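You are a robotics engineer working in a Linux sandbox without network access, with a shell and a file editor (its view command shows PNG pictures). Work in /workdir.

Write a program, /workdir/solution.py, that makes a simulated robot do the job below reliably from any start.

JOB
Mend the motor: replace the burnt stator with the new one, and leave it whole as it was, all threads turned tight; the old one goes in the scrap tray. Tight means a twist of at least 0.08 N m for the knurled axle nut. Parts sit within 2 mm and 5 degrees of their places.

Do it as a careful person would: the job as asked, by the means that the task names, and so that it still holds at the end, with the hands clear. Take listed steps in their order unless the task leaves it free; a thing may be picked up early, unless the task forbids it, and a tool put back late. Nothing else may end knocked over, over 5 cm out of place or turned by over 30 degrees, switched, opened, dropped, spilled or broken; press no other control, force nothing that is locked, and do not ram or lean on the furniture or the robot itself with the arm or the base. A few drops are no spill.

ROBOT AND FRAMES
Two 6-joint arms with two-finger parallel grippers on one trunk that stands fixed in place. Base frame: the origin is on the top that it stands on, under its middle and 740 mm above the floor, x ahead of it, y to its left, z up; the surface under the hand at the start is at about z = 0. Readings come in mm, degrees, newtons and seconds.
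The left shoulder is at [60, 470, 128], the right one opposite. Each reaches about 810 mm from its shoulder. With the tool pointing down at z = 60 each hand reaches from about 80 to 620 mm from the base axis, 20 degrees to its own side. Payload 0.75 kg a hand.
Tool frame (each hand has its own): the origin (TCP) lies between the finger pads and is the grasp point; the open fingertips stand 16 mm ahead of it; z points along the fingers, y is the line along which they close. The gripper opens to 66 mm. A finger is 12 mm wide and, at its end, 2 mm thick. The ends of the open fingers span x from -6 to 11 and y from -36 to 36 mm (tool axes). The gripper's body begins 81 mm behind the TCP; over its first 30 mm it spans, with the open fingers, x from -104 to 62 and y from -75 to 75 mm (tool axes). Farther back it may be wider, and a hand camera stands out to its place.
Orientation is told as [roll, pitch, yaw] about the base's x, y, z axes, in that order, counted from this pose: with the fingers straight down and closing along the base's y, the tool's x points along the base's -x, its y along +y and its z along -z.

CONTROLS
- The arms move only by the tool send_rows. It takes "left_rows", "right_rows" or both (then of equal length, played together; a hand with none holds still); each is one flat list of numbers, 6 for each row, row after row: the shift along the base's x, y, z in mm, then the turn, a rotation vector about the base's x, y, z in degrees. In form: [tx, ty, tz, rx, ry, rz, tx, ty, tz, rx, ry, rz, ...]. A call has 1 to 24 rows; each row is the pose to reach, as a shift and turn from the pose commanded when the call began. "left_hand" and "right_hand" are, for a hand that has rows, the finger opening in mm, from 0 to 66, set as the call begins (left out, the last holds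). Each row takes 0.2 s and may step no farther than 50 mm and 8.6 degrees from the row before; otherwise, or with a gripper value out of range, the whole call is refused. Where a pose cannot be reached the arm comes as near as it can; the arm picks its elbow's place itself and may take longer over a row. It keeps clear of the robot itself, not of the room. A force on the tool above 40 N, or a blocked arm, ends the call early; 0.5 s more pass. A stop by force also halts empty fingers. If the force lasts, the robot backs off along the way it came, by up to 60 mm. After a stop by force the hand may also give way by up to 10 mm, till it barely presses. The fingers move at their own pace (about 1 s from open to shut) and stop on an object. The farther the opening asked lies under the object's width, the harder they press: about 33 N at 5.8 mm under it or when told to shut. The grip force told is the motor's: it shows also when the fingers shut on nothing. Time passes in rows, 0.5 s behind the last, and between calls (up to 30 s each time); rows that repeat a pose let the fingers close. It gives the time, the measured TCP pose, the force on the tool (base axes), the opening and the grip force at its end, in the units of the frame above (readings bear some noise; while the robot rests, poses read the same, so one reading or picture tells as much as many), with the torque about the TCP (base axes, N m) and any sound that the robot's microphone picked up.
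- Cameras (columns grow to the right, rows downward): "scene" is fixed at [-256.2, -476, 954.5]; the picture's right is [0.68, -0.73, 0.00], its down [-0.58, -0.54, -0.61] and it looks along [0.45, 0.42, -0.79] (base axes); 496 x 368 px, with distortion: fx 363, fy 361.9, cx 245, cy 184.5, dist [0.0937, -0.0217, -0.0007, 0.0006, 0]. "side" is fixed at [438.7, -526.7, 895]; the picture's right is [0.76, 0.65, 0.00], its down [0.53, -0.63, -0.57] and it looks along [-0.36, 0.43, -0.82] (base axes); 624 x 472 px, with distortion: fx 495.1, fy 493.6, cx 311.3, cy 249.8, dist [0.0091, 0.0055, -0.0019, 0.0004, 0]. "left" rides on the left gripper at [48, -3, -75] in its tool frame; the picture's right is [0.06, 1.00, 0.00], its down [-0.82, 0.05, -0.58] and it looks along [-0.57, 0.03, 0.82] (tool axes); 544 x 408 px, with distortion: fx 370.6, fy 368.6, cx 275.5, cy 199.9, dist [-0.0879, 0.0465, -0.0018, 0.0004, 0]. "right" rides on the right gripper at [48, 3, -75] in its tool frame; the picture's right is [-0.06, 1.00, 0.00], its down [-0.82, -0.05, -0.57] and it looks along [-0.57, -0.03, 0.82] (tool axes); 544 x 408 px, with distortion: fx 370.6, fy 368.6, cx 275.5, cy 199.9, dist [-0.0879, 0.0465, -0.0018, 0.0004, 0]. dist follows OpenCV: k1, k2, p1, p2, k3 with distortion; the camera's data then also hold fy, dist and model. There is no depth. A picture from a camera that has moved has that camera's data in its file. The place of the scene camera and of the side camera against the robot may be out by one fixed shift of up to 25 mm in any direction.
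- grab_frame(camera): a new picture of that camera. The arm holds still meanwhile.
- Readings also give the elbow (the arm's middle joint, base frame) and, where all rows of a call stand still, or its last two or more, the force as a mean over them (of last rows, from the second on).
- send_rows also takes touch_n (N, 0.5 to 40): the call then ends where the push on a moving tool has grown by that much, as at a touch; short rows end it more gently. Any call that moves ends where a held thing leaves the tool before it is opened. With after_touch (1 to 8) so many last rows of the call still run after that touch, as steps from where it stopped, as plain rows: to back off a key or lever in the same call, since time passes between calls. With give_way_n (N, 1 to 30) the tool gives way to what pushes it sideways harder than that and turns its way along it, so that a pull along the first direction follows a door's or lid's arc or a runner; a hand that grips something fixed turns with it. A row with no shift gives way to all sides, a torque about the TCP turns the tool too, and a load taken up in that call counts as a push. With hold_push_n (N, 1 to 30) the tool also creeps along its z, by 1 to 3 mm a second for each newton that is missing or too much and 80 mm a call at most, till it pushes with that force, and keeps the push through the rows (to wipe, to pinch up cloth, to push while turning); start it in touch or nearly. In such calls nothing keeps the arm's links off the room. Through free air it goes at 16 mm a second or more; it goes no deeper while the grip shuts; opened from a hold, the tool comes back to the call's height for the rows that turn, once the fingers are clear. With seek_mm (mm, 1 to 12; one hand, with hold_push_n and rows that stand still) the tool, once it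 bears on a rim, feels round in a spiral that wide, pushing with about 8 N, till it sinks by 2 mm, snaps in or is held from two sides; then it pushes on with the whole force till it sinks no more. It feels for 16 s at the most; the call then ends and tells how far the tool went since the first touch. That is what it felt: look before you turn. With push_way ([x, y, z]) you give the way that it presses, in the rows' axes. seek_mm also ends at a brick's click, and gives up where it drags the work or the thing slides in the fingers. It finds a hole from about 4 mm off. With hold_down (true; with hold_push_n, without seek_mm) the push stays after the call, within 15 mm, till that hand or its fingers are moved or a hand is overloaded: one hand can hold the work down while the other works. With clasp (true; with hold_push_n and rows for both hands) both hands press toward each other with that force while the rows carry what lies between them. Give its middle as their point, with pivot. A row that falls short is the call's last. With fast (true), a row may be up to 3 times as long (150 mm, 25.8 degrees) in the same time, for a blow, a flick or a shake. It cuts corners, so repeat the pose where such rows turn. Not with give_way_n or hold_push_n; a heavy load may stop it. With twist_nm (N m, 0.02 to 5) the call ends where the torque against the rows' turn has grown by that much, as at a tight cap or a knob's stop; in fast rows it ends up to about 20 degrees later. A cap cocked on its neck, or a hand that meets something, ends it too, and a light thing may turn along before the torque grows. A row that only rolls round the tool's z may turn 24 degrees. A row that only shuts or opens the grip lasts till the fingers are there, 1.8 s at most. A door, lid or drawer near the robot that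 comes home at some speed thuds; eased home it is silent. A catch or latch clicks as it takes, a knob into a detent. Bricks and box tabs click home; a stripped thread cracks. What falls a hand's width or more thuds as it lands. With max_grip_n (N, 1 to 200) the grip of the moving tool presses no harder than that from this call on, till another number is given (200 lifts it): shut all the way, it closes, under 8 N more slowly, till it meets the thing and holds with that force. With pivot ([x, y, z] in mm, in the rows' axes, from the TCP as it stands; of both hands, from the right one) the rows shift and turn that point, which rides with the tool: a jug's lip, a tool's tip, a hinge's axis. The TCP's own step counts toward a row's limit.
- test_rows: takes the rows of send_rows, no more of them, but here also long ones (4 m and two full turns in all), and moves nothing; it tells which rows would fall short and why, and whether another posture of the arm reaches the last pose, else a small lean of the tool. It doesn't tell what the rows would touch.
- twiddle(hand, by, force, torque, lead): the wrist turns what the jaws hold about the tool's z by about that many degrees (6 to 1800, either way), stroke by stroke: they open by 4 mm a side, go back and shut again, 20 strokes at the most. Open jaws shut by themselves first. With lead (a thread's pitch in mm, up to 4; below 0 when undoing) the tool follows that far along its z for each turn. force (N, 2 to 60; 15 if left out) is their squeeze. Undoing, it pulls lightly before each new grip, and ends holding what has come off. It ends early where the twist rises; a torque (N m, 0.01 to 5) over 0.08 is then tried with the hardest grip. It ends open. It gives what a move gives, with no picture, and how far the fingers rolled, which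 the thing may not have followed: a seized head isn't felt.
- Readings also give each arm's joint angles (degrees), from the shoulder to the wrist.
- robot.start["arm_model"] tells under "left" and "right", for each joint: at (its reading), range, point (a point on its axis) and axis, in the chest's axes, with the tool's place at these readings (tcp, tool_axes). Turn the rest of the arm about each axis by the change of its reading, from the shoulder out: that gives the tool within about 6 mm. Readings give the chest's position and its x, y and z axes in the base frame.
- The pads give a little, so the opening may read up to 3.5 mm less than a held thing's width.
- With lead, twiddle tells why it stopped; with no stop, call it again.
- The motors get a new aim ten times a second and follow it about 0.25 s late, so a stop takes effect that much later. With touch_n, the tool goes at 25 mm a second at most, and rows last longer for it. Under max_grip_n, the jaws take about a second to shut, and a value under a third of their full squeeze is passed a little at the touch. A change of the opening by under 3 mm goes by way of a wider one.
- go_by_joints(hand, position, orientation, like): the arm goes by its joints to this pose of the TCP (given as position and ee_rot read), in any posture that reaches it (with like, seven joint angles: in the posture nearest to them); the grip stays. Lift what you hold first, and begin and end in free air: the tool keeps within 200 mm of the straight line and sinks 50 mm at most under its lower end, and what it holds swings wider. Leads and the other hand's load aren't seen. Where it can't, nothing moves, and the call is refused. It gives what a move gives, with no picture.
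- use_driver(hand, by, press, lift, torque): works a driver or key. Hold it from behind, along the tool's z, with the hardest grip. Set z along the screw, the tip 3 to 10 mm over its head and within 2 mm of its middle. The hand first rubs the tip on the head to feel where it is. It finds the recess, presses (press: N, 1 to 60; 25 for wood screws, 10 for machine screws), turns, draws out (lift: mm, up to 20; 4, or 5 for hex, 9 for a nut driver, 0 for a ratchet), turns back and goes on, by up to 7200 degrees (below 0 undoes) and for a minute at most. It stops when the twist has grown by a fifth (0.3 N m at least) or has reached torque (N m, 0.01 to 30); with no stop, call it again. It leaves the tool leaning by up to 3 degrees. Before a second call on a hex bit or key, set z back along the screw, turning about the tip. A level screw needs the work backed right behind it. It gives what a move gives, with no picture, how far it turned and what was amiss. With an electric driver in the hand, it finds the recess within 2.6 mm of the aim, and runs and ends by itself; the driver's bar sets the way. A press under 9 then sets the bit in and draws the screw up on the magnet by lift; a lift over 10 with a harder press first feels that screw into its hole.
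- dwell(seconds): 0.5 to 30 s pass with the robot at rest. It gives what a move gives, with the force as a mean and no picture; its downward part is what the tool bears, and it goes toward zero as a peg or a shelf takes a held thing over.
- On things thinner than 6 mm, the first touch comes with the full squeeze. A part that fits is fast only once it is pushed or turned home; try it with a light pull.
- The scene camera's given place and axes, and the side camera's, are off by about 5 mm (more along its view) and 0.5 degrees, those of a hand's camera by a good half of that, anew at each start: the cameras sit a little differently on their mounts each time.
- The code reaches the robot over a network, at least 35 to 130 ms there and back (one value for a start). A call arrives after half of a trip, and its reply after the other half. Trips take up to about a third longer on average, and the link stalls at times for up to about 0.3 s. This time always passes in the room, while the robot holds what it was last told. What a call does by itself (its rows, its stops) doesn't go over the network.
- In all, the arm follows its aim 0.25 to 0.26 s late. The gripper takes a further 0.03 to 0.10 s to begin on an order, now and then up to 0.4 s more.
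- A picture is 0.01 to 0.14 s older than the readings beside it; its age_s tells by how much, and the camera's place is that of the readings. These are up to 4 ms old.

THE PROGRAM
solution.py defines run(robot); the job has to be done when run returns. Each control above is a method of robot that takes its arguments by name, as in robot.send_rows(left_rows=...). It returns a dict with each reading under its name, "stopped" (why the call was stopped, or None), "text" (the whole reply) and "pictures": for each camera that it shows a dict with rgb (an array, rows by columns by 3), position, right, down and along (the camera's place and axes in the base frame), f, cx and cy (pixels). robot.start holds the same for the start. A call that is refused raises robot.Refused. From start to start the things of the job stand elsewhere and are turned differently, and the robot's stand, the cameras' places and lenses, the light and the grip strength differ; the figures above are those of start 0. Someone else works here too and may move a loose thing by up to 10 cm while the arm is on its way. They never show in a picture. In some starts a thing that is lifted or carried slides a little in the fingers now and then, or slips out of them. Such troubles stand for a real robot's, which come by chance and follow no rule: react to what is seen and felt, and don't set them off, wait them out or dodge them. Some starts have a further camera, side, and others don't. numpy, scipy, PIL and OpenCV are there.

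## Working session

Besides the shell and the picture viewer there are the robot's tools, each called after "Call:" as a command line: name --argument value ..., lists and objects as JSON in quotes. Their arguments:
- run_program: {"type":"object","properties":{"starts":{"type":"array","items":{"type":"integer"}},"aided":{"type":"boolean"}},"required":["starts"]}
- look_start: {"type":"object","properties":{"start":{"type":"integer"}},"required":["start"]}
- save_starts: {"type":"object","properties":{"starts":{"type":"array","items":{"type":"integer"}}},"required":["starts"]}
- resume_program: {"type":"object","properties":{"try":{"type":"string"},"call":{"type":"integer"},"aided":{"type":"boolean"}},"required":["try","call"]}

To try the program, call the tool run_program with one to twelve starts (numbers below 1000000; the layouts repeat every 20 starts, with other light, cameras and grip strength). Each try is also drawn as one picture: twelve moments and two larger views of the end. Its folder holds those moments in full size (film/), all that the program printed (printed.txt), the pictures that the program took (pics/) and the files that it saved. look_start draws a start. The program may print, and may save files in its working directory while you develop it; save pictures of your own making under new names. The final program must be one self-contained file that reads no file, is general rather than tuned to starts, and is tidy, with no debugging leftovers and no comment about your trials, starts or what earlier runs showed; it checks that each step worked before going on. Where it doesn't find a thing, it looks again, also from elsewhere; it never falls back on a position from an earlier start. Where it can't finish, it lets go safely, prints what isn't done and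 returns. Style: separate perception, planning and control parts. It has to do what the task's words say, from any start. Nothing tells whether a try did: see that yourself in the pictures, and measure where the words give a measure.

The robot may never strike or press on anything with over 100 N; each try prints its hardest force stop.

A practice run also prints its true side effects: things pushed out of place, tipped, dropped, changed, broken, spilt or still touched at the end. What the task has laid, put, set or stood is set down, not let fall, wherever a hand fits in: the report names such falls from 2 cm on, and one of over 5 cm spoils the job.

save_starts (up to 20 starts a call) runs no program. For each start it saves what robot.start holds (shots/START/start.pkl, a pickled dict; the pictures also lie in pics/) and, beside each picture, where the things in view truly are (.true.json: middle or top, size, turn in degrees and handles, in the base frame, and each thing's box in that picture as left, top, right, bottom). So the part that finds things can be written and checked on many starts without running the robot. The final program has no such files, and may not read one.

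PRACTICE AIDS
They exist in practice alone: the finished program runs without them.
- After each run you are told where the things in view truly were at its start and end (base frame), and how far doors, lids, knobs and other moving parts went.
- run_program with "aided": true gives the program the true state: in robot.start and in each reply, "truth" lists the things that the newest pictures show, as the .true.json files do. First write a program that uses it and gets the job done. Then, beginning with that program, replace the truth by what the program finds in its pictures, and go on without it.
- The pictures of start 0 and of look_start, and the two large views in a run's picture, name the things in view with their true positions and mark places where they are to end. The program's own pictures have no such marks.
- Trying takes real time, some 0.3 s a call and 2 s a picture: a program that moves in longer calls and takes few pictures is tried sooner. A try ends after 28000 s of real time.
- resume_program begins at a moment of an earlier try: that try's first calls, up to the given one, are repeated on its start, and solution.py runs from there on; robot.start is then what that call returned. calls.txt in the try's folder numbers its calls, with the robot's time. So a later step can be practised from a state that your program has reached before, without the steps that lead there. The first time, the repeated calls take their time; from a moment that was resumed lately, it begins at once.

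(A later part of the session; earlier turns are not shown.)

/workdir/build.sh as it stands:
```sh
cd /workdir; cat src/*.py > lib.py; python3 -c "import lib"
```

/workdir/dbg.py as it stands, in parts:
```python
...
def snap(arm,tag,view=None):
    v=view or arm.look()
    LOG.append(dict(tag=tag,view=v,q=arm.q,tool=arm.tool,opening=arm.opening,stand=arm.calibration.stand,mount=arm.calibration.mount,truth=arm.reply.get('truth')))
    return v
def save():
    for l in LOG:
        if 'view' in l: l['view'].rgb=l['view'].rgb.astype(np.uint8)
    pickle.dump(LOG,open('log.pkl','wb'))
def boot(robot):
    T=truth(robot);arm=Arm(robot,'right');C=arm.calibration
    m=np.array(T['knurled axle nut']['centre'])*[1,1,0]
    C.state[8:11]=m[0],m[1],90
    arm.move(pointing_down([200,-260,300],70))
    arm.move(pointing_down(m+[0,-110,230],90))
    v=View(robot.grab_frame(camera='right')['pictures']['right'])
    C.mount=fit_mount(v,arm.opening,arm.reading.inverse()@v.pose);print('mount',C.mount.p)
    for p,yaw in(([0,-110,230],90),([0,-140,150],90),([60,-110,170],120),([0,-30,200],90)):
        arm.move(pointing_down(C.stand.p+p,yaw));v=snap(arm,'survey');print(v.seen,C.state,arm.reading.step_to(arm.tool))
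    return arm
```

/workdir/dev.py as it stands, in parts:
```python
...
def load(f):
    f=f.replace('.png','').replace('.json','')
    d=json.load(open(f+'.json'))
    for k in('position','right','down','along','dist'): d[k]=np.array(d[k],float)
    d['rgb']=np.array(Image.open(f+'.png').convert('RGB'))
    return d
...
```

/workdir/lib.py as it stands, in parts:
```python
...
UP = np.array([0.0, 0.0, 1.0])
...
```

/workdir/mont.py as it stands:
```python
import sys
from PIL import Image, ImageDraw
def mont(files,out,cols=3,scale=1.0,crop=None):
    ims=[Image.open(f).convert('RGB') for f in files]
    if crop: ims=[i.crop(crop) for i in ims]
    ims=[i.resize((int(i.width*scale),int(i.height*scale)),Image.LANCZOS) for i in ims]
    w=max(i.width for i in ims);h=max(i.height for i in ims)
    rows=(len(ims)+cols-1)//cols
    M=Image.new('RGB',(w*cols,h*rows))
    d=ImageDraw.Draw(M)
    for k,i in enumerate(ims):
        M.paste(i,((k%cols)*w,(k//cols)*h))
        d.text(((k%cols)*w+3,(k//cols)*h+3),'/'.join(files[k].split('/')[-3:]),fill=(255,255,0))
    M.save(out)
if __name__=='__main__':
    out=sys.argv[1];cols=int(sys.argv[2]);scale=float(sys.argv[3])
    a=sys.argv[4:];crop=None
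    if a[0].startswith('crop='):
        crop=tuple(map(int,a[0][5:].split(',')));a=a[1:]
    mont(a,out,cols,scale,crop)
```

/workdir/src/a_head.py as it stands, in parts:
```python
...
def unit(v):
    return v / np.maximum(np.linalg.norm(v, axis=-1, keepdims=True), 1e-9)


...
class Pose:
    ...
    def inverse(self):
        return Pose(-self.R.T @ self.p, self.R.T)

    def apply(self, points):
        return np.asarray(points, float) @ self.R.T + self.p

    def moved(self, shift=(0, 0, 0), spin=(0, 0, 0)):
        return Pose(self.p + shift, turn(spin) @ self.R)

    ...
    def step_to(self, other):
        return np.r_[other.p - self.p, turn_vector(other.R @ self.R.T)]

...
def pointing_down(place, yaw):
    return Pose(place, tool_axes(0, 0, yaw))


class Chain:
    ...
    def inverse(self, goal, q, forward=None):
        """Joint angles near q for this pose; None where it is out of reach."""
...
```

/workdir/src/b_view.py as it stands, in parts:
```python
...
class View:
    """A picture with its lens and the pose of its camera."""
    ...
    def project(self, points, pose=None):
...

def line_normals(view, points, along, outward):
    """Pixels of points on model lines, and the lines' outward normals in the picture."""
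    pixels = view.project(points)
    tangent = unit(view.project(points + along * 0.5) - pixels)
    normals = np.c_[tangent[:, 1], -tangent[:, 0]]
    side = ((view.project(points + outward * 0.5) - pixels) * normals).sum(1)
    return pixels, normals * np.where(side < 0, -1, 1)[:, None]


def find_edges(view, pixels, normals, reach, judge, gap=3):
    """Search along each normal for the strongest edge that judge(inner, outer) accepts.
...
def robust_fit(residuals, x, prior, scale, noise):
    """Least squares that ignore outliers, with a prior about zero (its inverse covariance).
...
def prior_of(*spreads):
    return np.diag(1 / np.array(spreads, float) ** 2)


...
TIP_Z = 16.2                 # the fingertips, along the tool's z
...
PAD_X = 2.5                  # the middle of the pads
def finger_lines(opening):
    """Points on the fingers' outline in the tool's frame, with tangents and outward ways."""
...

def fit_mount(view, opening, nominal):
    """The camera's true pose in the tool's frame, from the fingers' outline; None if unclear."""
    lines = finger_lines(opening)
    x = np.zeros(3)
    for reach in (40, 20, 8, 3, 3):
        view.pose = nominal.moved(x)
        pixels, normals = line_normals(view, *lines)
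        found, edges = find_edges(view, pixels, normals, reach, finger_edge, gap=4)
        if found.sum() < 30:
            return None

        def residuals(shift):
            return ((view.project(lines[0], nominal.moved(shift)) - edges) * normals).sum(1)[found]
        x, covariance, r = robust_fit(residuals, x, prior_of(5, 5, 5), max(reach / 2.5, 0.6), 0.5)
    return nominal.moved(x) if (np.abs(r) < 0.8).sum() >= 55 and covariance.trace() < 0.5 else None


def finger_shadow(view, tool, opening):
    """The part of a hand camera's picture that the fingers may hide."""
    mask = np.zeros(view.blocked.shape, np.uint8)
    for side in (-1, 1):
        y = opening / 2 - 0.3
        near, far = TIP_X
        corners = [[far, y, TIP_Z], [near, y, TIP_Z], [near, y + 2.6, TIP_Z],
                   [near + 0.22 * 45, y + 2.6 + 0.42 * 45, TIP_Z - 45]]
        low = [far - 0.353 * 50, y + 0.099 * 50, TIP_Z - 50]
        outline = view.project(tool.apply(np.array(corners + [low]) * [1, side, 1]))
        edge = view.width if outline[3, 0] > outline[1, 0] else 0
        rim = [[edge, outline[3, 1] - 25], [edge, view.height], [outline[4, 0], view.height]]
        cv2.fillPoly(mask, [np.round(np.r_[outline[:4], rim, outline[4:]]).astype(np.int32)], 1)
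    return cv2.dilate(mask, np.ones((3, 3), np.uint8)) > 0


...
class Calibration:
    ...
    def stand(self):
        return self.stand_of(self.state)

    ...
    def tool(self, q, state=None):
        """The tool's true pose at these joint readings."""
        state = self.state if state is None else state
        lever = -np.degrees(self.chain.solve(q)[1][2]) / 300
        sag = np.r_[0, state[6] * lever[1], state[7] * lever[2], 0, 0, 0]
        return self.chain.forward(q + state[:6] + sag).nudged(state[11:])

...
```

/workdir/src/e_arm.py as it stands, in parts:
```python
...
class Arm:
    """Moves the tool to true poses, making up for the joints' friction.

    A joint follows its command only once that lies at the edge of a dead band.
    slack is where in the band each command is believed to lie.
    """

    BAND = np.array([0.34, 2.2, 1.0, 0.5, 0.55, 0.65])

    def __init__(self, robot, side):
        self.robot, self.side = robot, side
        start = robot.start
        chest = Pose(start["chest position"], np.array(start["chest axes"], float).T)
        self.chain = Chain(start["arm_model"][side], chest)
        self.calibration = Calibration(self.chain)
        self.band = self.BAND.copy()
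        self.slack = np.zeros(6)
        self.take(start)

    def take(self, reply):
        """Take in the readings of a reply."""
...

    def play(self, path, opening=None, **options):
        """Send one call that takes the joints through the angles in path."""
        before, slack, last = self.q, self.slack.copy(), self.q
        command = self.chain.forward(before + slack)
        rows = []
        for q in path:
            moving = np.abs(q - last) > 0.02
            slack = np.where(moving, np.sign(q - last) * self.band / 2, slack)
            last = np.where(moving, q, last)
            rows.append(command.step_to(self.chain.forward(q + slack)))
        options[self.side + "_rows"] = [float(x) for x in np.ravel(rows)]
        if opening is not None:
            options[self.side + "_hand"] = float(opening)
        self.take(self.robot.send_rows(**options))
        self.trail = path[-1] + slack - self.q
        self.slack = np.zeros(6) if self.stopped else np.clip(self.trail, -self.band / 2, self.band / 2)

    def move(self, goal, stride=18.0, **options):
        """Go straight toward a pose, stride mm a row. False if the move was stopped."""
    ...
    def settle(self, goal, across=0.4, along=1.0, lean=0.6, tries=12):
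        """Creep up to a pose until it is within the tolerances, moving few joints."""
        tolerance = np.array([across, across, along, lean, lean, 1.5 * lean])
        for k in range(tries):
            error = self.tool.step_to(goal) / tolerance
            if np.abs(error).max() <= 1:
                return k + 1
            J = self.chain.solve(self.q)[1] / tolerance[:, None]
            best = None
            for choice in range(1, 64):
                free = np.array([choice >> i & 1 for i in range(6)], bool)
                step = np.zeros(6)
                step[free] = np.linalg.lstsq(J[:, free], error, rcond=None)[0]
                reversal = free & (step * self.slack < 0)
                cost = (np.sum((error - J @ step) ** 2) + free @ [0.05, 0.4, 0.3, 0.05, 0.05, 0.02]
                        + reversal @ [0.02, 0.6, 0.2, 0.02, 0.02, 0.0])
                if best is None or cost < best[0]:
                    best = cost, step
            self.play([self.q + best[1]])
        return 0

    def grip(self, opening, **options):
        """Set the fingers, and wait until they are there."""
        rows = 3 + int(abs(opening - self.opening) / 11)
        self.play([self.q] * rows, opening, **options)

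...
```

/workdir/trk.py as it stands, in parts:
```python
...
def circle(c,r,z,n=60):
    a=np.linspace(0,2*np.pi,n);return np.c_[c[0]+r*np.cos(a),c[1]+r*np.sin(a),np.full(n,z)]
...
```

Call:
run_program --starts '[14,2]' --aided true

```text
start 14: the program ran to its end; ended at 170 s after 196 calls; force stops 0; side effects: none; picture: runs/005_start14/film.png
truly, at the start (base frame, mm): new stator middle [197.0, -117.0, 10.0], turned -111.0 degrees; purple motor bell middle [158.0, 30.0, 80.0], turned -90.0 degrees; long white propeller middle [158.0, 30.0, 98.0], turned -90.0 degrees; red thrust bearing middle [158.0, 30.0, 107.0], turned -90.0 degrees; knurled axle nut middle [158.0, 30.0, 124.0], turned -90.0 degrees; scrap tray top [140.0, -248.0, 4.0], turned -94.0 degrees; scrap tray middle [140.0, -248.0, 12.0], turned -94.0 degrees; duct tape middle [533.0, 460.0, 24.0], turned -60.0 degrees; ruler middle [563.0, -380.0, 2.0], turned -84.0 degrees; leaflet middle [419.0, 30.0, 133.0], turned -102.0 degrees
truly, at the end (base frame, mm): new stator middle [197.0, -117.0, 10.0], turned -111.0 degrees; purple motor bell middle [158.0, 30.0, 80.0], turned -90.0 degrees; long white propeller middle [158.0, 30.0, 98.0], turned -90.0 degrees; red thrust bearing middle [158.0, 30.0, 107.0], turned -90.0 degrees; knurled axle nut middle [158.0, 30.0, 124.0], turned -90.0 degrees; burnt stator middle [158.0, 30.0, 76.0], turned -90.0 degrees; scrap tray top [140.0, -248.0, 4.0], turned -94.0 degrees; leaflet middle [419.0, 30.0, 133.0], turned -102.0 degrees; scrap tray middle [140.0, -248.0, 12.0], turned -94.0 degrees; duct tape middle [533.0, 460.0, 24.0], turned -60.0 degrees
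] [ 3.76 -7.75 -4.57 -2.71 -1.13  0.59]
239 [  0.11   0.79   0.13  -1.82   1.81  -0.35  -0.22   0.08 159.07  27.83  88.48   0.05   0.08  -0.03  -0.11  -0.03  -0.01] [ 3.44 -8.12 -4.68 -3.01 -1.08  0.86]
158 [  0.08   1.24  -0.27  -1.85   1.86  -0.88  -0.27  -0.01 158.74  29.91  88.97   0.22  -0.02  -0.02  -0.07  -0.09   0.02] [ 3.7  -6.63 -5.21 -2.99 -0.84  1.3 ]
168 [  0.05   1.11  -0.34  -1.79   1.89  -1.09  -0.13  -0.01 158.06  30.17  89.17   0.25  -0.16  -0.12  -0.03  -0.02  -0.04] [ 5.   -5.66 -5.92 -2.78 -1.28  0.95]
200 0 [ 2.53 -1.3   4.31  0.72 -0.07  0.08] [-0.37  0.86 -0.1  -0.38  0.05  0.44]
175 2 [-0.71  1.05 -3.36 -0.16  0.44 -0.19] [-0.1  -0.12  0.21 -0.47  0.17  0.27]
165 6 [-0.46  1.18 -1.75 -0.26 -0.17 -0.18] [-0.17  0.29 -0.3   0.03  0.15  0.14]
160 9 [ 0.93 -0.16  1.85 -0.07 -0.03  0.08] [ 0.14  0.03  0.47 -0.28 -0.02  0.28]
180 2 [-0.45  1.29  3.3   0.43  0.05  0.01] [ 0.24  0.16  0.63  0.23  0.05 -0.18]
210 10 [ 0.21 -0.72  0.86  0.12 -0.39  0.13] [ 0.39  0.15 -0.06 -0.17  0.01 -0.08]
200 2 [-2.05  0.86 -0.01  0.04  0.31 -0.12] [-0.07 -0.15  0.23 -0.18  0.15  0.46]
175 12 [ 0.48  0.26 -1.6  -0.18 -0.24  0.38] [-0.11  0.09  0.33  0.44 -0.19 -0.39]
165 3 [-0.17 -0.76 -0.05  0.23  0.04  0.04] [ 0.11 -0.08  0.16 -0.06  0.25  0.03]
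160 3 [ 1.27  1.2   0.76  0.43 -0.05  0.  ] [-0.21 -0.1   0.56 -0.26 -0.05 -0.22]
180 4 [-0.72  0.26 -0.43 -0.27  0.16  0.21] [-0.21 -0.13 -0.24  0.14 -0.17 -0.27]
210 9 [-1.38 -0.65  0.13  0.03 -0.1   0.25] [ 0.19 -0.07  0.19  0.04  0.19 -0.35]
200 1 [-0.04  0.35 -0.98  0.03 -0.08  0.07] [-0.04  0.35 -0.98  0.03 -0.08  0.07]
175 12 [-0.89  2.36 -0.59 -0.16  0.03 -0.02] [-0.28  0.18  0.36  0.54 -0.08  0.02]
165 0 [ 0.88 -1.58  0.08 -0.37 -0.35  0.01] [ 0.18 -0.27  0.72 -0.07 -0.26 -0.08]
160 0 [-1.    0.04  2.54  0.23  0.27  0.42] [ 0.79 -0.59 -0.11  0.12 -0.14  0.12]
180 0 [-0.68  0.82  0.76  0.05  0.22 -0.26] [ 1.01  0.32  1.27  0.14  0.02 -0.27]
210 9 [ 0.72 -0.32 -0.78  0.02 -0.09 -0.05] [ 0.22 -0.02 -1.    0.02  0.03  0.35]
200 0 [ 0.3  -0.85 -1.89 -0.37  0.13 -0.03] [-1.07  0.67 -2.55  0.13  0.01 -0.11]
175 9 [ 0.4  -0.54  0.75  0.04 -0.06 -0.12] [ 0.4  -0.35  0.59 -0.37 -0.04  0.16]
165 0 [ 0.66  0.54  2.71  0.14  0.05 -0.18] [-0.92 -0.97 -0.75 -0.06  0.03 -0.36]
160 3 [ 0.51 -0.7   0.35  0.03  0.06  0.  ] [ 0.31  0.29 -0.69  0.33  0.06  0.12]
180 3 [ 0.22 -1.26 -0.02  0.34 -0.39 -0.24] [ 0.19 -0.09 -0.04 -0.06  0.24  0.04]
210 8 [ 1.01  1.78 -4.29 -0.08  0.13  0.26] [-0.06 -0.05  0.08  0.53 -0.01 -0.23]

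start 2: the program crashed; ended at 7 s after 3 calls; force stops 0; side effects: none; picture: runs/005_start2/film.png
truly, at the start (base frame, mm): new stator middle [201.0, -100.0, 10.0], turned -170.0 degrees; purple motor bell middle [108.0, 30.0, 80.0], turned -90.0 degrees; long white propeller middle [108.0, 30.0, 98.0], turned -90.0 degrees; red thrust bearing middle [108.0, 30.0, 107.0], turned -90.0 degrees; knurled axle nut middle [108.0, 30.0, 124.0], turned -90.0 degrees; scrap tray top [65.0, -165.0, 4.0], turned -121.0 degrees; duct tape middle [483.0, 460.0, 24.0], turned -60.0 degrees; ruler middle [513.0, -380.0, 2.0], turned -84.0 degrees; leaflet middle [384.0, 96.0, 133.0], turned -80.0 degrees; scrap tray middle [65.0, -165.0, 12.0], turned -121.0 degrees
truly, at the end (base frame, mm): new stator middle [201.0, -100.0, 10.0], turned -170.0 degrees; purple motor bell middle [108.0, 30.0, 80.0], turned -90.0 degrees; long white propeller middle [108.0, 30.0, 98.0], turned -90.0 degrees; red thrust bearing middle [108.0, 30.0, 107.0], turned -90.0 degrees; knurled axle nut middle [108.0, 30.0, 124.0], turned -90.0 degrees; burnt stator middle [108.0, 30.0, 76.0], turned -90.0 degrees; scrap tray top [65.0, -165.0, 4.0], turned -121.0 degrees; scrap tray middle [65.0, -165.0, 12.0], turned -121.0 degrees; duct tape middle [483.0, 460.0, 24.0], turned -60.0 degrees; leaflet middle [384.0, 96.0, 133.0], turned -80.0 degrees
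Traceback (most recent call last):
  File "solution.py", line 4, in run
    arm=boot(robot);C=arm.calibration
  File "/workdir/dbg.py", line 21, in boot
    C.mount=fit_mount(v,arm.opening,arm.reading.inverse()@v.pose);print('mount',C.mount.p)
                                                                                ^^^^^^^^^
AttributeError: 'NoneType' object has no attribute 'p'
```

```bash
cd /workdir; python3 - <<'E'
import pickle,numpy as np,lib
L=[l for l in pickle.load(open('runs/005_start14/log.pkl','rb')) if l['tag']=='play']
f=lambda a:' '.join('%5.2f'%v if abs(v)>1e-9 else '    .' for v in a)
for l in L[:62]: print(f(l['want'][:5]),'|',f(l['got'][:5]),'|',f(l['slack'][:5]),'|',f(l['err'][:3]))
E
python3 mont.py v/a.png 1 1 $(ls runs/005_start2/pics/*right.png | tail -1)
```

```text
 0.43  7.56 -13.36  1.04  5.23 |  0.76  8.38 -13.94  0.97  5.71 | -0.17  0.47  0.02  0.25 -0.15 |  2.53 -1.30  4.31
-0.30 -0.49     .     .  0.05 | -0.03  0.05 -0.21  0.06  0.48 | -0.16  0.28  0.08  0.25 -0.21 |  2.64 -0.21  3.68
-0.30 -0.88  0.82     . -0.99 | -0.34 -0.16 -0.14  0.07 -0.61 | -0.17 -1.10  0.29  0.19 -0.16 | -0.54 -1.90  1.59
    . -0.71  0.92  0.04 -0.36 | -0.06 -0.72  0.85  0.03 -0.32 | -0.13 -1.10  0.50  0.12 -0.28 | -0.55  0.07 -0.51
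 0.06     .     .     .     . |  0.19 -0.05  0.06  0.04  0.30 | -0.07 -1.09  0.50  0.25 -0.28 |  1.44  0.95 -0.65
-0.14     .  0.13     . -0.43 | -0.00 -0.20  0.49 -0.03 -0.70 |  0.05 -1.04  0.44  0.21 -0.28 |  1.13  0.05  0.10
-0.12     .     .     . -0.06 | -0.24 -0.01  0.08  0.08 -0.45 | -0.17 -0.84  0.15  0.24 -0.01 | -0.96 -0.93  0.36
 0.15     .     . -0.18  0.32 | -0.01 -0.10  0.17 -0.29  0.28 | -0.05 -0.83  0.07  0.16  0.11 | -1.75  0.78  0.38
 0.21     .     .     . -0.12 |  0.24 -0.02  0.04 -0.21 -0.67 |  0.17 -0.73 -0.10 -0.14  0.28 | -0.78 -1.64  0.34
-0.08     .     .  0.34  0.52 | -0.00 -0.13  0.29  0.27  0.20 |  0.14 -0.70 -0.14  0.07  0.27 |  0.42 -0.24  0.72
-0.05     . -0.13     .  0.16 | -0.00 -0.02 -0.01  0.00  0.03 | -0.17 -0.57 -0.44  0.25  0.28 |  0.42 -0.15  0.52
-0.05     .     .     .  0.03 | -0.16 -0.02  0.00  0.05  0.33 | -0.17 -0.55 -0.50  0.25  0.28 | -0.56  1.26  0.38
 0.09     .     .     . -0.31 |  0.03 -0.09  0.07  0.01 -0.19 | -0.06 -0.53 -0.50  0.20 -0.02 | -0.37  0.86 -0.10
 0.06 -0.48  5.71 -0.02 -4.85 |  0.12 -0.88  5.74 -0.43 -4.72 |  0.17 -0.44 -0.50  0.19 -0.28 | -0.71  1.05 -3.36
    .     .  0.66  0.26 -0.80 | -0.03 -0.05  0.76  0.32 -0.97 |  0.11 -0.70  0.47  0.15 -0.28 | -0.10 -0.12  0.21
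-0.12  0.71  0.88  0.08 -1.09 | -0.28  0.23  1.35  0.29 -1.31 |  0.15 -0.66  0.40  0.19 -0.11 | -0.46  1.18 -1.75
 0.16  0.21     . -0.23 -0.26 |  0.06  0.11  0.07 -0.57 -0.60 | -0.01  1.10  0.03  0.03 -0.05 | -2.26 -0.41 -0.45
 0.10     .     .  0.35  0.26 |  0.12 -0.04  0.72  0.36 -0.31 |  0.17  1.10 -0.05  0.09  0.07 |  0.33  0.41  3.04
-0.03  0.39 -1.25     .  1.11 | -0.11  0.19 -0.52  0.16  1.05 |  0.15  1.10 -0.50  0.23  0.28 |  0.24  2.32  2.07
 0.09     . -0.38 -0.16 -0.31 | -0.01  0.08 -0.36 -0.25 -0.47 | -0.08  1.10 -0.50  0.07  0.28 | -1.26 -0.29  0.95
 0.13     . -0.18     .  0.32 |  0.14  0.07 -0.36 -0.08  0.57 |  0.17  1.02 -0.50 -0.17 -0.11 | -0.17  0.29 -0.30
 0.21 -0.53  1.77  0.15 -1.25 |  0.30 -0.61  2.26  0.20 -1.72 |  0.16  0.95 -0.33 -0.09  0.03 |  0.93 -0.16  1.85
-0.11     . -0.35     .  0.34 | -0.03 -0.02 -0.18  0.09  0.43 |  0.08 -1.02  0.01  0.20  0.20 |  1.13  0.73  0.73
-0.11     . -0.13     . -0.14 | -0.21 -0.07 -0.15  0.08 -0.27 | -0.17 -1.00 -0.50  0.12  0.18 | -0.65 -0.37 -0.70
 0.16     .     . -0.26  0.14 |  0.05 -0.02 -0.44 -0.24  0.50 | -0.07 -0.93 -0.48  0.03 -0.14 | -0.96  0.00 -3.13
 0.10     .  0.60     . -0.50 |  0.11  0.05  0.29 -0.15 -0.56 |  0.17 -0.91 -0.05 -0.25 -0.08 | -0.76 -1.09 -1.21
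    .     .  0.22  0.16  0.14 |  0.17 -0.07  0.07  0.10  0.64 |  0.17 -0.96  0.50 -0.10 -0.22 |  1.52  1.00 -1.49
-0.15     .  0.30     . -0.63 |  0.04 -0.12  0.24 -0.03 -0.53 |  0.00 -0.89  0.50  0.25 -0.22 |  1.61 -0.01 -1.34
-0.18     .  0.26     . -0.31 | -0.27  0.06 -0.08  0.24 -0.14 | -0.17 -0.76  0.50  0.25 -0.28 | -0.06 -0.48 -1.20
    .     .  0.22     . -0.06 |  0.03  0.01  0.30 -0.06 -0.13 | -0.08 -0.83  0.50  0.01 -0.28 |  0.14  0.03  0.47
 0.14  0.64 -4.76 -0.07  4.39 |  0.11  0.63 -4.10 -0.20  4.16 | -0.11 -0.84  0.42  0.07 -0.21 | -0.45  1.29  3.30
    .     . -0.62  0.19  0.19 |  0.08  0.15 -0.77  0.04  0.43 |  0.17  1.10 -0.50 -0.12  0.28 |  0.24  0.16  0.63
-0.24  1.37 -8.47  0.09  6.88 | -0.34  1.76 -8.99  0.46  7.19 |  0.09  0.95 -0.34  0.25  0.04 |  0.21 -0.72  0.86
 0.11     . -0.19 -0.38  0.31 |  0.01  0.07 -0.85 -0.08  0.77 | -0.07  0.71  0.01 -0.12 -0.04 |  0.12 -0.06 -2.86
 0.10     .  0.54 -0.30 -0.34 |  0.11  0.05  0.25 -0.51 -0.38 |  0.17  0.64  0.16 -0.25 -0.19 | -0.78 -0.74 -1.19
    .     .  0.21  0.18  0.10 |  0.14  0.31 -0.22  0.16  1.25 |  0.16  0.59  0.50 -0.04 -0.24 |  1.63  2.26  0.36
-0.14 -0.82  1.38     . -1.97 | -0.19 -0.03  1.13  0.18 -2.07 |  0.02  0.28  0.50  0.25 -0.28 | -0.29 -1.96  5.92
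    . -0.67     .     .  0.29 | -0.05 -0.58  0.14 -0.16  0.72 | -0.12 -1.10  0.50  0.07 -0.18 | -0.58  1.78  1.43
 0.10 -0.16     .     . -0.54 | -0.02 -0.31  0.13  0.13 -0.62 | -0.06 -1.10  0.36  0.22 -0.15 | -0.60  0.36 -0.66
 0.07     .  0.13     . -0.15 |  0.24 -0.12  0.18 -0.03 -0.35 |  0.17 -0.94  0.23  0.10 -0.20 |  1.28 -0.66 -0.83
-0.15     .  0.18     .     . | -0.06  0.02  0.13 -0.06  0.03 |  0.00 -0.82  0.46  0.13 -0.08 |  0.58 -0.15  0.04
-0.07     .     .     .     . | -0.04 -0.06  0.09  0.02 -0.01 | -0.17 -0.84  0.50  0.19 -0.10 |  0.39  0.15 -0.06
-0.12  0.19  1.59 -0.02 -1.62 | -0.25  0.03  1.88 -0.33 -1.75 | -0.17 -0.78  0.41  0.17 -0.09 | -2.05  0.86 -0.01
 0.13     .     .  0.30 -0.13 |  0.16 -0.02  0.09  0.20 -0.25 | -0.05  1.10  0.22  0.06 -0.14 | -0.07 -0.15  0.23
-0.18 -1.26  6.84  0.11 -5.38 | -0.24 -1.44  6.85  0.39 -5.33 |  0.14  1.10  0.13  0.25 -0.16 |  0.48  0.26 -1.60
    .     .  0.31 -0.13 -0.35 |  0.02 -0.43  1.19 -0.16 -0.87 | -0.11 -0.92  0.50 -0.02 -0.28 |  0.28  1.27  0.78
    .  0.60 -1.17     .  0.81 | -0.02 -0.04 -0.24 -0.15  0.45 | -0.13 -0.49 -0.38 -0.22  0.24 | -0.22  2.26 -0.86
 0.07  0.65 -0.94     .  0.37 |  0.08  0.97 -1.69 -0.01  0.93 | -0.11  1.10 -0.50 -0.07  0.28 | -0.12 -0.53 -1.05
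    .     .  0.18     .     . |  0.11  0.18 -0.23 -0.02  0.04 |  0.17  0.78  0.25 -0.05 -0.28 |  0.67 -1.43 -0.64
-0.10     .  0.11     .  0.26 | -0.08 -0.10  0.70  0.03 -0.07 |  0.05  0.60  0.50 -0.03 -0.28 |  0.48  0.60  2.09
-0.04     . -0.40     .  0.14 | -0.00  0.07 -0.33 -0.16  0.53 | -0.17  0.70 -0.09 -0.06  0.28 |  0.09  1.49  0.94
-0.05     . -0.17  0.20 -0.29 | -0.15 -0.09 -0.27  0.48 -0.07 | -0.17  0.63 -0.50  0.10 -0.12 |  0.19  0.47 -1.26
 0.09     .  0.23 -0.27 -0.36 |  0.04  0.09  0.45 -0.41 -0.51 | -0.07  0.72 -0.41 -0.03 -0.28 | -0.90  0.21  1.90
 0.10     . -0.37     .  0.29 |  0.24 -0.02  0.12 -0.04  0.21 |  0.17  0.63  0.28 -0.12 -0.12 |  1.27  0.89  2.35
-0.12     . -0.45     .  0.05 | -0.04  0.02 -0.96 -0.05  0.50 |  0.03  0.65 -0.50 -0.07  0.28 |  0.57 -0.15 -2.40
-0.15     .  0.45  0.22 -0.38 | -0.20 -0.03  0.58  0.32 -0.47 | -0.17  0.62  0.00 -0.03 -0.17 | -0.11  0.09  0.33
 0.12 -0.46  2.85 -0.10 -2.86 |  0.15 -0.04  2.12 -0.19 -2.33 | -0.12  0.66  0.38  0.16 -0.19 | -0.17 -0.76 -0.05
    .     .     .     .  0.21 |  0.05 -0.46  0.86 -0.12 -0.33 |  0.14 -1.10  0.50 -0.16 -0.28 |  0.22  1.13  0.41
    .     .     .     . -0.33 |  0.03 -0.06  0.05 -0.03 -0.41 |  0.09 -0.64 -0.36 -0.05  0.28 |  0.11 -0.08  0.16
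 0.08 -0.19  1.06  0.24 -0.76 |  0.21 -0.17  1.18  0.20 -0.47 |  0.06 -0.59 -0.42 -0.01 -0.20 |  1.27  1.20  0.76
-0.11 -0.08     .     . -0.41 |  0.01 -0.19  0.31  0.03 -0.32 |  0.04 -1.10  0.38  0.25 -0.28 |  1.47  1.19  0.69
-0.14     .     .     . -0.40 | -0.20 -0.02  0.01  0.11 -0.46 | -0.17 -0.98  0.07  0.22 -0.28 | -0.21 -0.10  0.56
```

View /workdir/v/a.png

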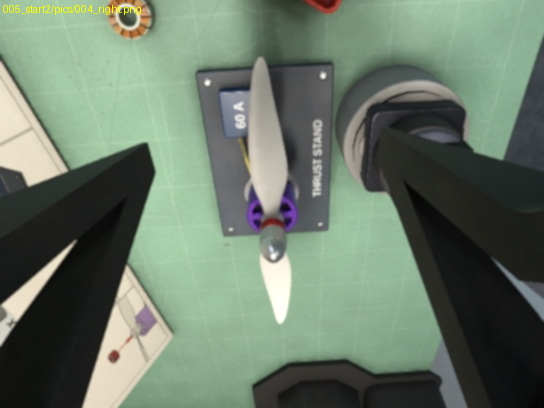

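```bash
cd /workdir; python3 -c "import matplotlib; print(matplotlib.__version__)"; cat > plot.py <<'E'
import numpy as np, cv2
from PIL import Image
def panel(x,y,title,c=None,S=380,line=False):
    im=np.full((S,S,3),255,np.uint8);x=np.array(x,float);y=np.array(y,float)
    lo=np.array([x.min(),y.min()]);hi=np.array([x.max(),y.max()]);sp=np.maximum(hi-lo,1e-6)
    f=lambda a,b:(int(20+(a-lo[0])/sp[0]*(S-40)),int(S-20-(b-lo[1])/sp[1]*(S-50)))
    cv2.line(im,f(0,lo[1]),f(0,hi[1]),(200,200,200));cv2.line(im,f(lo[0],0),f(hi[0],0),(200,200,200))
    for k,(a,b) in enumerate(zip(x,y)):
        col=(0,0,0) if c is None else ((220,0,0) if c[k]>0 else (0,0,220) if c[k]<0 else (0,160,0))
        cv2.circle(im,f(a,b),2,col,-1)
        if line and k: cv2.line(im,f(a,b),f(x[k-1],y[k-1]),(150,150,150))
    cv2.putText(im,'%s x[%.2f,%.2f] y[%.2f,%.2f]'%(title,lo[0],hi[0],lo[1],hi[1]),(2,12),0,.38,(0,0,0),1,cv2.LINE_AA)
    cv2.rectangle(im,(0,0),(S-1,S-1),(0,0,0));return im
def grid(ps,cols,out):
    ps=list(ps)
    while len(ps)%cols: ps.append(ps[0]*0)
    Image.fromarray(np.vstack([np.hstack(ps[i:i+cols]) for i in range(0,len(ps),cols)])).save(out)
E
python3 - <<'E'
import pickle,numpy as np,lib
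from plot import *
np.set_printoptions(linewidth=200,suppress=True,precision=2)
L=[l for l in pickle.load(open('runs/005_start14/log.pkl','rb')) if l['tag']=='play']
got=np.array([l['got'] for l in L]);dc=np.array([l['trail']+l['got']-l['slack'] for l in L])
e=np.cumsum(dc-got,0);e-=e.mean(0);pre=e+got
small=np.abs(got).max(1)<2
ps=[]
for j in range(5): ps.append(panel(pre[small,j],got[small,j],f'j{j} got vs e_pre',np.round(dc[small,j],2),S=310))
for j in range(5): ps.append(panel(dc[small,j],e[small,j],f'j{j} e vs dcmd',S=310))
for j in range(5): ps.append(panel(np.arange(len(e)),e[:,j],f'j{j} e',np.round(dc[:,j],2),S=310,line=True))
grid(ps,5,'v/a.png')
print(np.corrcoef(e[small].T))
E
```

```text
[[ 1.    0.13 -0.08 -0.27  0.01  0.28]
 [ 0.13  1.   -0.67 -0.18  0.48  0.09]
 [-0.08 -0.67  1.    0.09 -0.76 -0.1 ]
 [-0.27 -0.18  0.09  1.   -0.06 -0.18]
 [ 0.01  0.48 -0.76 -0.06  1.   -0.  ]
 [ 0.28  0.09 -0.1  -0.18 -0.    1.  ]]Traceback (most recent call last):
  File "<string>", line 1, in <module>
    import matplotlib; print(matplotlib.__version__)
    ^^^^^^^^^^^^^^^^^
ModuleNotFoundError: No module named 'matplotlib'
```

View /workdir/v/a.png

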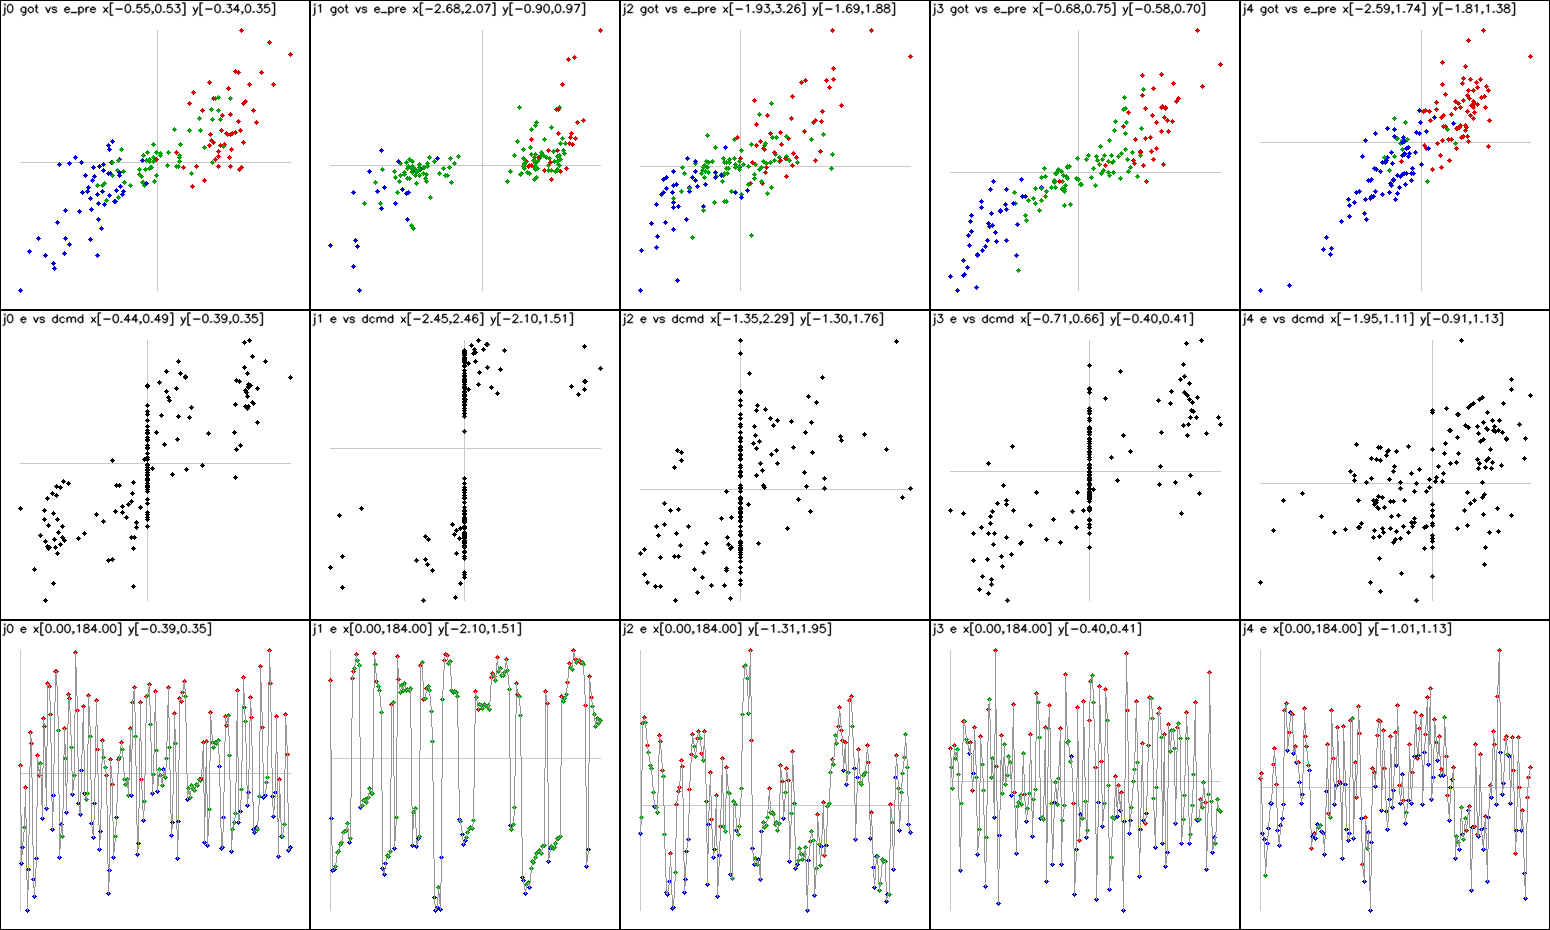

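```bash
cd /workdir; python3 - <<'E'
s=open('src/b_view.py').read()
a=s.index('def fit_mount');b=s.index('def finger_shadow')
s=s[:a]+'''def fit_mount(shots, nominal):
    """The camera's true pose in the tool's frame, from the fingers' outline; None if unclear.

    shots is a list of (view, opening).
    """
    x = np.zeros(3)
    for reach in (40, 20, 8, 3, 3):
        parts, support = [], 0
        for view, opening in shots:
            lines = finger_lines(opening)
            pixels, normals = line_normals(view, *lines, pose=nominal.moved(x))
            found, edges = find_edges(view, pixels, normals, reach, finger_edge, gap=4)
            parts.append((view, lines[0], edges, normals, found))
            support = support + found
        if np.count_nonzero(support) < 30:
            return None

        def residuals(shift):
            return np.concatenate([((view.project(points, nominal.moved(shift)) - edges) * normals).sum(1)[found]
                                   for view, points, edges, normals, found in parts])
        x, covariance, r = robust_fit(residuals, x, prior_of(5, 5, 5), max(reach / 2.5, 0.6), 0.5)
    clear = np.count_nonzero(support) >= 70 and np.mean(np.abs(r) < 0.8) > 0.7
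    return nominal.moved(x) if clear else None


'''+s[b:]
s=s.replace('''def line_normals(view, points, along, outward):
    """Pixels of points on model lines, and the lines' outward normals in the picture."""
    pixels = view.project(points)
    tangent = unit(view.project(points + along * 0.5) - pixels)
    normals = np.c_[tangent[:, 1], -tangent[:, 0]]
    side = ((view.project(points + outward * 0.5) - pixels) * normals).sum(1)''','''def line_normals(view, points, along, outward, pose=None):
    """Pixels of points on model lines, and the lines' outward normals in the picture."""
    pixels = view.project(points, pose)
    tangent = unit(view.project(points + along * 0.5, pose) - pixels)
    normals = np.c_[tangent[:, 1], -tangent[:, 0]]
    side = ((view.project(points + outward * 0.5, pose) - pixels) * normals).sum(1)''')
open('src/b_view.py','w').write(s)
s=open('dbg.py').read()
a=s.index("    arm.move(pointing_down([200,-260,300],70))");b=s.index("    for p,yaw in")
s=s[:a]+'''    shots=[]
    for p,yaw in(([230,-280,300],70),([220,-200,200],90),(m+[30,-140,200],90)):
        arm.move(pointing_down(p,yaw))
        v=View(robot.grab_frame(camera='right')['pictures']['right']);shots.append((v,arm.opening))
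    C.mount=fit_mount(shots,arm.reading.inverse()@v.pose);print('mount',C.mount.p)
'''+s[b:]
s=s.replace("(([0,-110,230],90),([0,-140,150],90),([60,-110,170],120),([0,-30,200],90))","(([0,-140,150],90),([60,-110,170],120),([0,-110,230],90),([0,-30,200],90))")
open('dbg.py','w').write(s)
s=open('src/e_arm.py').read()
s=s.replace("BAND = np.array([0.34, 2.2, 1.0, 0.5, 0.55, 0.65])","BAND = np.array([0.3, 2.2, 1.0, 0.45, 0.35, 0.65])")
s=s.replace('''            slack = np.where(moving, np.sign(q - last) * self.band / 2, slack)
''','''            slack = np.where(moving, np.sign(q - last) * self.band / 2, slack * (1 - relax))
''').replace("def play(self, path, opening=None, **options):","def play(self, path, opening=None, relax=0.0, **options):").replace("self.play([self.q + best[1]])","self.play([self.q + best[1]], relax=0.6)")
open('src/e_arm.py','w').write(s)
E
sh build.sh; cat > solution.py <<'E'
import sys,time; sys.path.insert(0,'/workdir')
from dbg import *
def run(robot):
    arm=boot(robot);C=arm.calibration
    def at(tip,px=PAD_X,xy=None,yaw=90):
        P=pointing_down([0,0,0],yaw);c=C.stand.p if xy is None else np.r_[xy,0]
        P.p=c+UP*tip-P.R@[px,0,TIP_Z];return P
    def rep(tag,g=None):
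        t=arm.tool;print(tag,'t',arm.reply['time_s'],'tip',t.apply([PAD_X,0,TIP_Z])-C.stand.p,'rot',pointing_down(t.p,90).step_to(t)[3:],'w',arm.opening,'F',arm.force,arm.stopped, arm.reply['text'].split('chest axes')[-1][55:300].replace('\n',' | '))
        print('     ',[(x['name'][:9],x['centre'],x['yaw'],x['tilt']) for x in arm.reply.get('truth',[]) if 'centre' in x and x['name'] not in('ruler','leaflet','duct tape','scrap tray','new stator')])
    def go(g,tol=.6,stride=8):
        arm.move(g,stride=stride);print('settle',arm.settle(g,across=tol))
    arm.grip(34)
    go(at(142,1));snap(arm,'over nut')
    go(at(114,1));snap(arm,'at nut');rep('at nut')
    for k in range(3):
        r=robot.twiddle(hand='right',by=-1800,lead=-0.8,force=15);print(r['text'][:100],r['text'][-500:]);arm.take(r);arm.slack[:]=0;rep('tw');snap(arm,'tw')
        if arm.opening<19: break
    arm.move(arm.tool.moved(UP*30),stride=4);rep('up');snap(arm,'up')
    robot.grab_frame(camera='scene')
    save()
E
```

```text
(no output)
```

Call:
run_program --starts '[14]' --aided true

```text
start 14: the program crashed; ended at 68 s after 24 calls; force stops 0; side effects: mend nut is still touched; picture: runs/006_start14/film.png
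truly, at the start (base frame, mm): new stator middle [197.0, -117.0, 10.0], turned -111.0 degrees; purple motor bell middle [158.0, 30.0, 80.0], turned -90.0 degrees; long white propeller middle [158.0, 30.0, 98.0], turned -90.0 degrees; red thrust bearing middle [158.0, 30.0, 107.0], turned -90.0 degrees; knurled axle nut middle [158.0, 30.0, 124.0], turned -90.0 degrees; scrap tray top [140.0, -248.0, 4.0], turned -94.0 degrees; scrap tray middle [140.0, -248.0, 12.0], turned -94.0 degrees; duct tape middle [533.0, 460.0, 24.0], turned -60.0 degrees; ruler middle [563.0, -380.0, 2.0], turned -84.0 degrees; leaflet middle [419.0, 30.0, 133.0], turned -102.0 degrees
truly, at the end (base frame, mm): new stator middle [197.0, -117.0, 10.0], turned -111.0 degrees; purple motor bell middle [158.0, 30.0, 80.0], turned -90.0 degrees; long white propeller middle [158.0, 30.0, 98.0], turned -90.0 degrees; red thrust bearing middle [158.0, 30.0, 107.0], turned -90.0 degrees; knurled axle nut middle [158.0, 30.0, 124.0], turned -7.0 degrees; burnt stator middle [158.0, 30.0, 76.0], turned -90.0 degrees; scrap tray top [140.0, -248.0, 4.0], turned -94.0 degrees; leaflet middle [419.0, 30.0, 133.0], turned -102.0 degrees; scrap tray middle [140.0, -248.0, 12.0], turned -94.0 degrees; duct tape middle [533.0, 460.0, 24.0], turned -60.0 degrees
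     0.01   0.07  -0.03  -0.01   0.01] [  3.68 -10.63  -3.27  -3.2   -1.18   1.14]
158 [  0.06   0.96   0.27  -1.98   2.1   -1.43  -0.36  -0.2  157.4   26.53  89.45   0.18   0.03   0.11   0.01  -0.06   0.07] [ 3.17 -9.17 -3.87 -3.11 -0.89  1.92]
249 [  0.08   1.64  -0.53  -1.87   2.1   -1.11  -0.39  -0.13 158.92  30.52  89.11  -0.13  -0.21  -0.54   0.06   0.03   0.04] [ 4.9  -4.72 -5.07 -2.85 -1.21  1.16]
166 [  0.03   1.49  -0.42  -1.86   2.03  -1.46  -0.31  -0.17 158.38  30.29  89.42   0.07  -0.19  -0.52   0.1   -0.04   0.03] [ 5.35 -5.41 -5.93 -2.65 -1.4   1.37]
settle 4
settle 1
at nut t 22.5 tip [  0.82  -2.38 114.58] rot [-0.16  0.29 -0.3 ] w 33.8 F [0.6 4.6 5.7] None 
      [('purple mo', [158.0, 30.0, 80.0], -90.0, 0), ('long whit', [158.0, 30.0, 98.0], -90.0, 0), ('red thrus', [158.0, 30.0, 107.0], -90.0, 0), ('knurled a', [158.0, 30.0, 124.0], -90.0, 0), ('burnt sta', [158.0, 30.0, 76.0], -90.0, 0)]
time_s: 67.4
left_position: [300.3, 469.8, 325.4]
left_ee_rot: [0.0, 0.5, -0.1]
left_force: [-0.5, 0 8, -0.2]
left_elbow: [17.3, 471.7, 428.5]
right_position: [152.6, 36.3, 130.7]
right_ee_rot: [-1.8, 0.6, -106.0]
right_force: [-1.7, -6.6, 0.9]
right_torque: [0.22, 0.16, -0.08]
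right_grip_width: 17.0
right_grip_force: 12.4
right_joint angles: [79.0, 32.8, 0.0, 60.5, 1.7, 85.9, -175.2]
right_elbow: [102.6, -262.2, 347.7]
chest position: [0.1, -0.1, 128.0]
chest axes: [[1.0, 0.0, 0.0], [0.0, 1.0, 0.0], [0.0, 0.0, 1.0]]
fingers rolled: -118.0
strokes: 6
stopped: the arm has no room for the strokes
tw t 67.4 tip [  0.52   1.16 108.56] rot [ -0.11   2.41 165.64] w 17.0 F [-1.7 -6.6  0.9] the arm has no room for the strokes ingers rolled: -118.0 | strokes: 6 | stopped: the arm has no room for the strokes
      [('purple mo', [158.0, 30.0, 80.0], -90.0, 0), ('long whit', [158.0, 30.0, 98.0], -90.0, 0), ('red thrus', [158.0, 30.0, 107.0], -90.0, 0), ('knurled a', [158.0, 30.0, 124.0], -7.0, 0), ('burnt sta', [158.0, 30.0, 76.0], -90.0, 0)]
Traceback (most recent call last):
  File "solution.py", line 19, in run
    arm.move(arm.tool.moved(UP*30),stride=4);rep('up');snap(arm,'up')
    ~~~~~~~~^^^^^^^^^^^^^^^^^^^^^^^^^^^^^^^^
  File "/workdir/lib.py", line 481, in move
    raise Trouble("a pose is out of reach")
lib.Trouble: a pose is out of reach
```

```bash
cd /workdir; R=$(ls -d runs/*|tail -1); cat $R/printed.txt | cut -c1-400; python3 mont.py v/a.png 3 1 $(ls $R/pics/*right.png | tail -n +9)
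```

```text
mount [ 47.98   5.47 -74.08]
240 [  0.09   0.16   0.38  -2.     2.08  -0.59   0.05   0.09 158.91  24.7   88.7   -0.     0.01   0.07  -0.03  -0.01   0.01] [  3.68 -10.63  -3.27  -3.2   -1.18   1.14]
158 [  0.06   0.96   0.27  -1.98   2.1   -1.43  -0.36  -0.2  157.4   26.53  89.45   0.18   0.03   0.11   0.01  -0.06   0.07] [ 3.17 -9.17 -3.87 -3.11 -0.89  1.92]
249 [  0.08   1.64  -0.53  -1.87   2.1   -1.11  -0.39  -0.13 158.92  30.52  89.11  -0.13  -0.21  -0.54   0.06   0.03   0.04] [ 4.9  -4.72 -5.07 -2.85 -1.21  1.16]
166 [  0.03   1.49  -0.42  -1.86   2.03  -1.46  -0.31  -0.17 158.38  30.29  89.42   0.07  -0.19  -0.52   0.1   -0.04   0.03] [ 5.35 -5.41 -5.93 -2.65 -1.4   1.37]
settle 4
settle 1
at nut t 22.5 tip [  0.82  -2.38 114.58] rot [-0.16  0.29 -0.3 ] w 33.8 F [0.6 4.6 5.7] None 
      [('purple mo', [158.0, 30.0, 80.0], -90.0, 0), ('long whit', [158.0, 30.0, 98.0], -90.0, 0), ('red thrus', [158.0, 30.0, 107.0], -90.0, 0), ('knurled a', [158.0, 30.0, 124.0], -90.0, 0), ('burnt sta', [158.0, 30.0, 76.0], -90.0, 0)]
time_s: 67.4
left_position: [300.3, 469.8, 325.4]
left_ee_rot: [0.0, 0.5, -0.1]
left_force: [-0.5, 0 8, -0.2]
left_elbow: [17.3, 471.7, 428.5]
right_position: [152.6, 36.3, 130.7]
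right_ee_rot: [-1.8, 0.6, -106.0]
right_force: [-1.7, -6.6, 0.9]
right_torque: [0.22, 0.16, -0.08]
right_grip_width: 17.0
right_grip_force: 12.4
right_joint angles: [79.0, 32.8, 0.0, 60.5, 1.7, 85.9, -175.2]
right_elbow: [102.6, -262.2, 347.7]
chest position: [0.1, -0.1, 128.0]
chest axes: [[1.0, 0.0, 0.0], [0.0, 1.0, 0.0], [0.0, 0.0, 1.0]]
fingers rolled: -118.0
strokes: 6
stopped: the arm has no room for the strokes
tw t 67.4 tip [  0.52   1.16 108.56] rot [ -0.11   2.41 165.64] w 17.0 F [-1.7 -6.6  0.9] the arm has no room for the strokes ingers rolled: -118.0 | strokes: 6 | stopped: the arm has no room for the strokes
      [('purple mo', [158.0, 30.0, 80.0], -90.0, 0), ('long whit', [158.0, 30.0, 98.0], -90.0, 0), ('red thrus', [158.0, 30.0, 107.0], -90.0, 0), ('knurled a', [158.0, 30.0, 124.0], -7.0, 0), ('burnt sta', [158.0, 30.0, 76.0], -90.0, 0)]
Traceback (most recent call last):
  File "solution.py", line 19, in run
    arm.move(arm.tool.moved(UP*30),stride=4);rep('up');snap(arm,'up')
    ~~~~~~~~^^^^^^^^^^^^^^^^^^^^^^^^^^^^^^^^
  File "/workdir/lib.py", line 481, in move
    raise Trouble("a pose is out of reach")
lib.Trouble: a pose is out of reach
```

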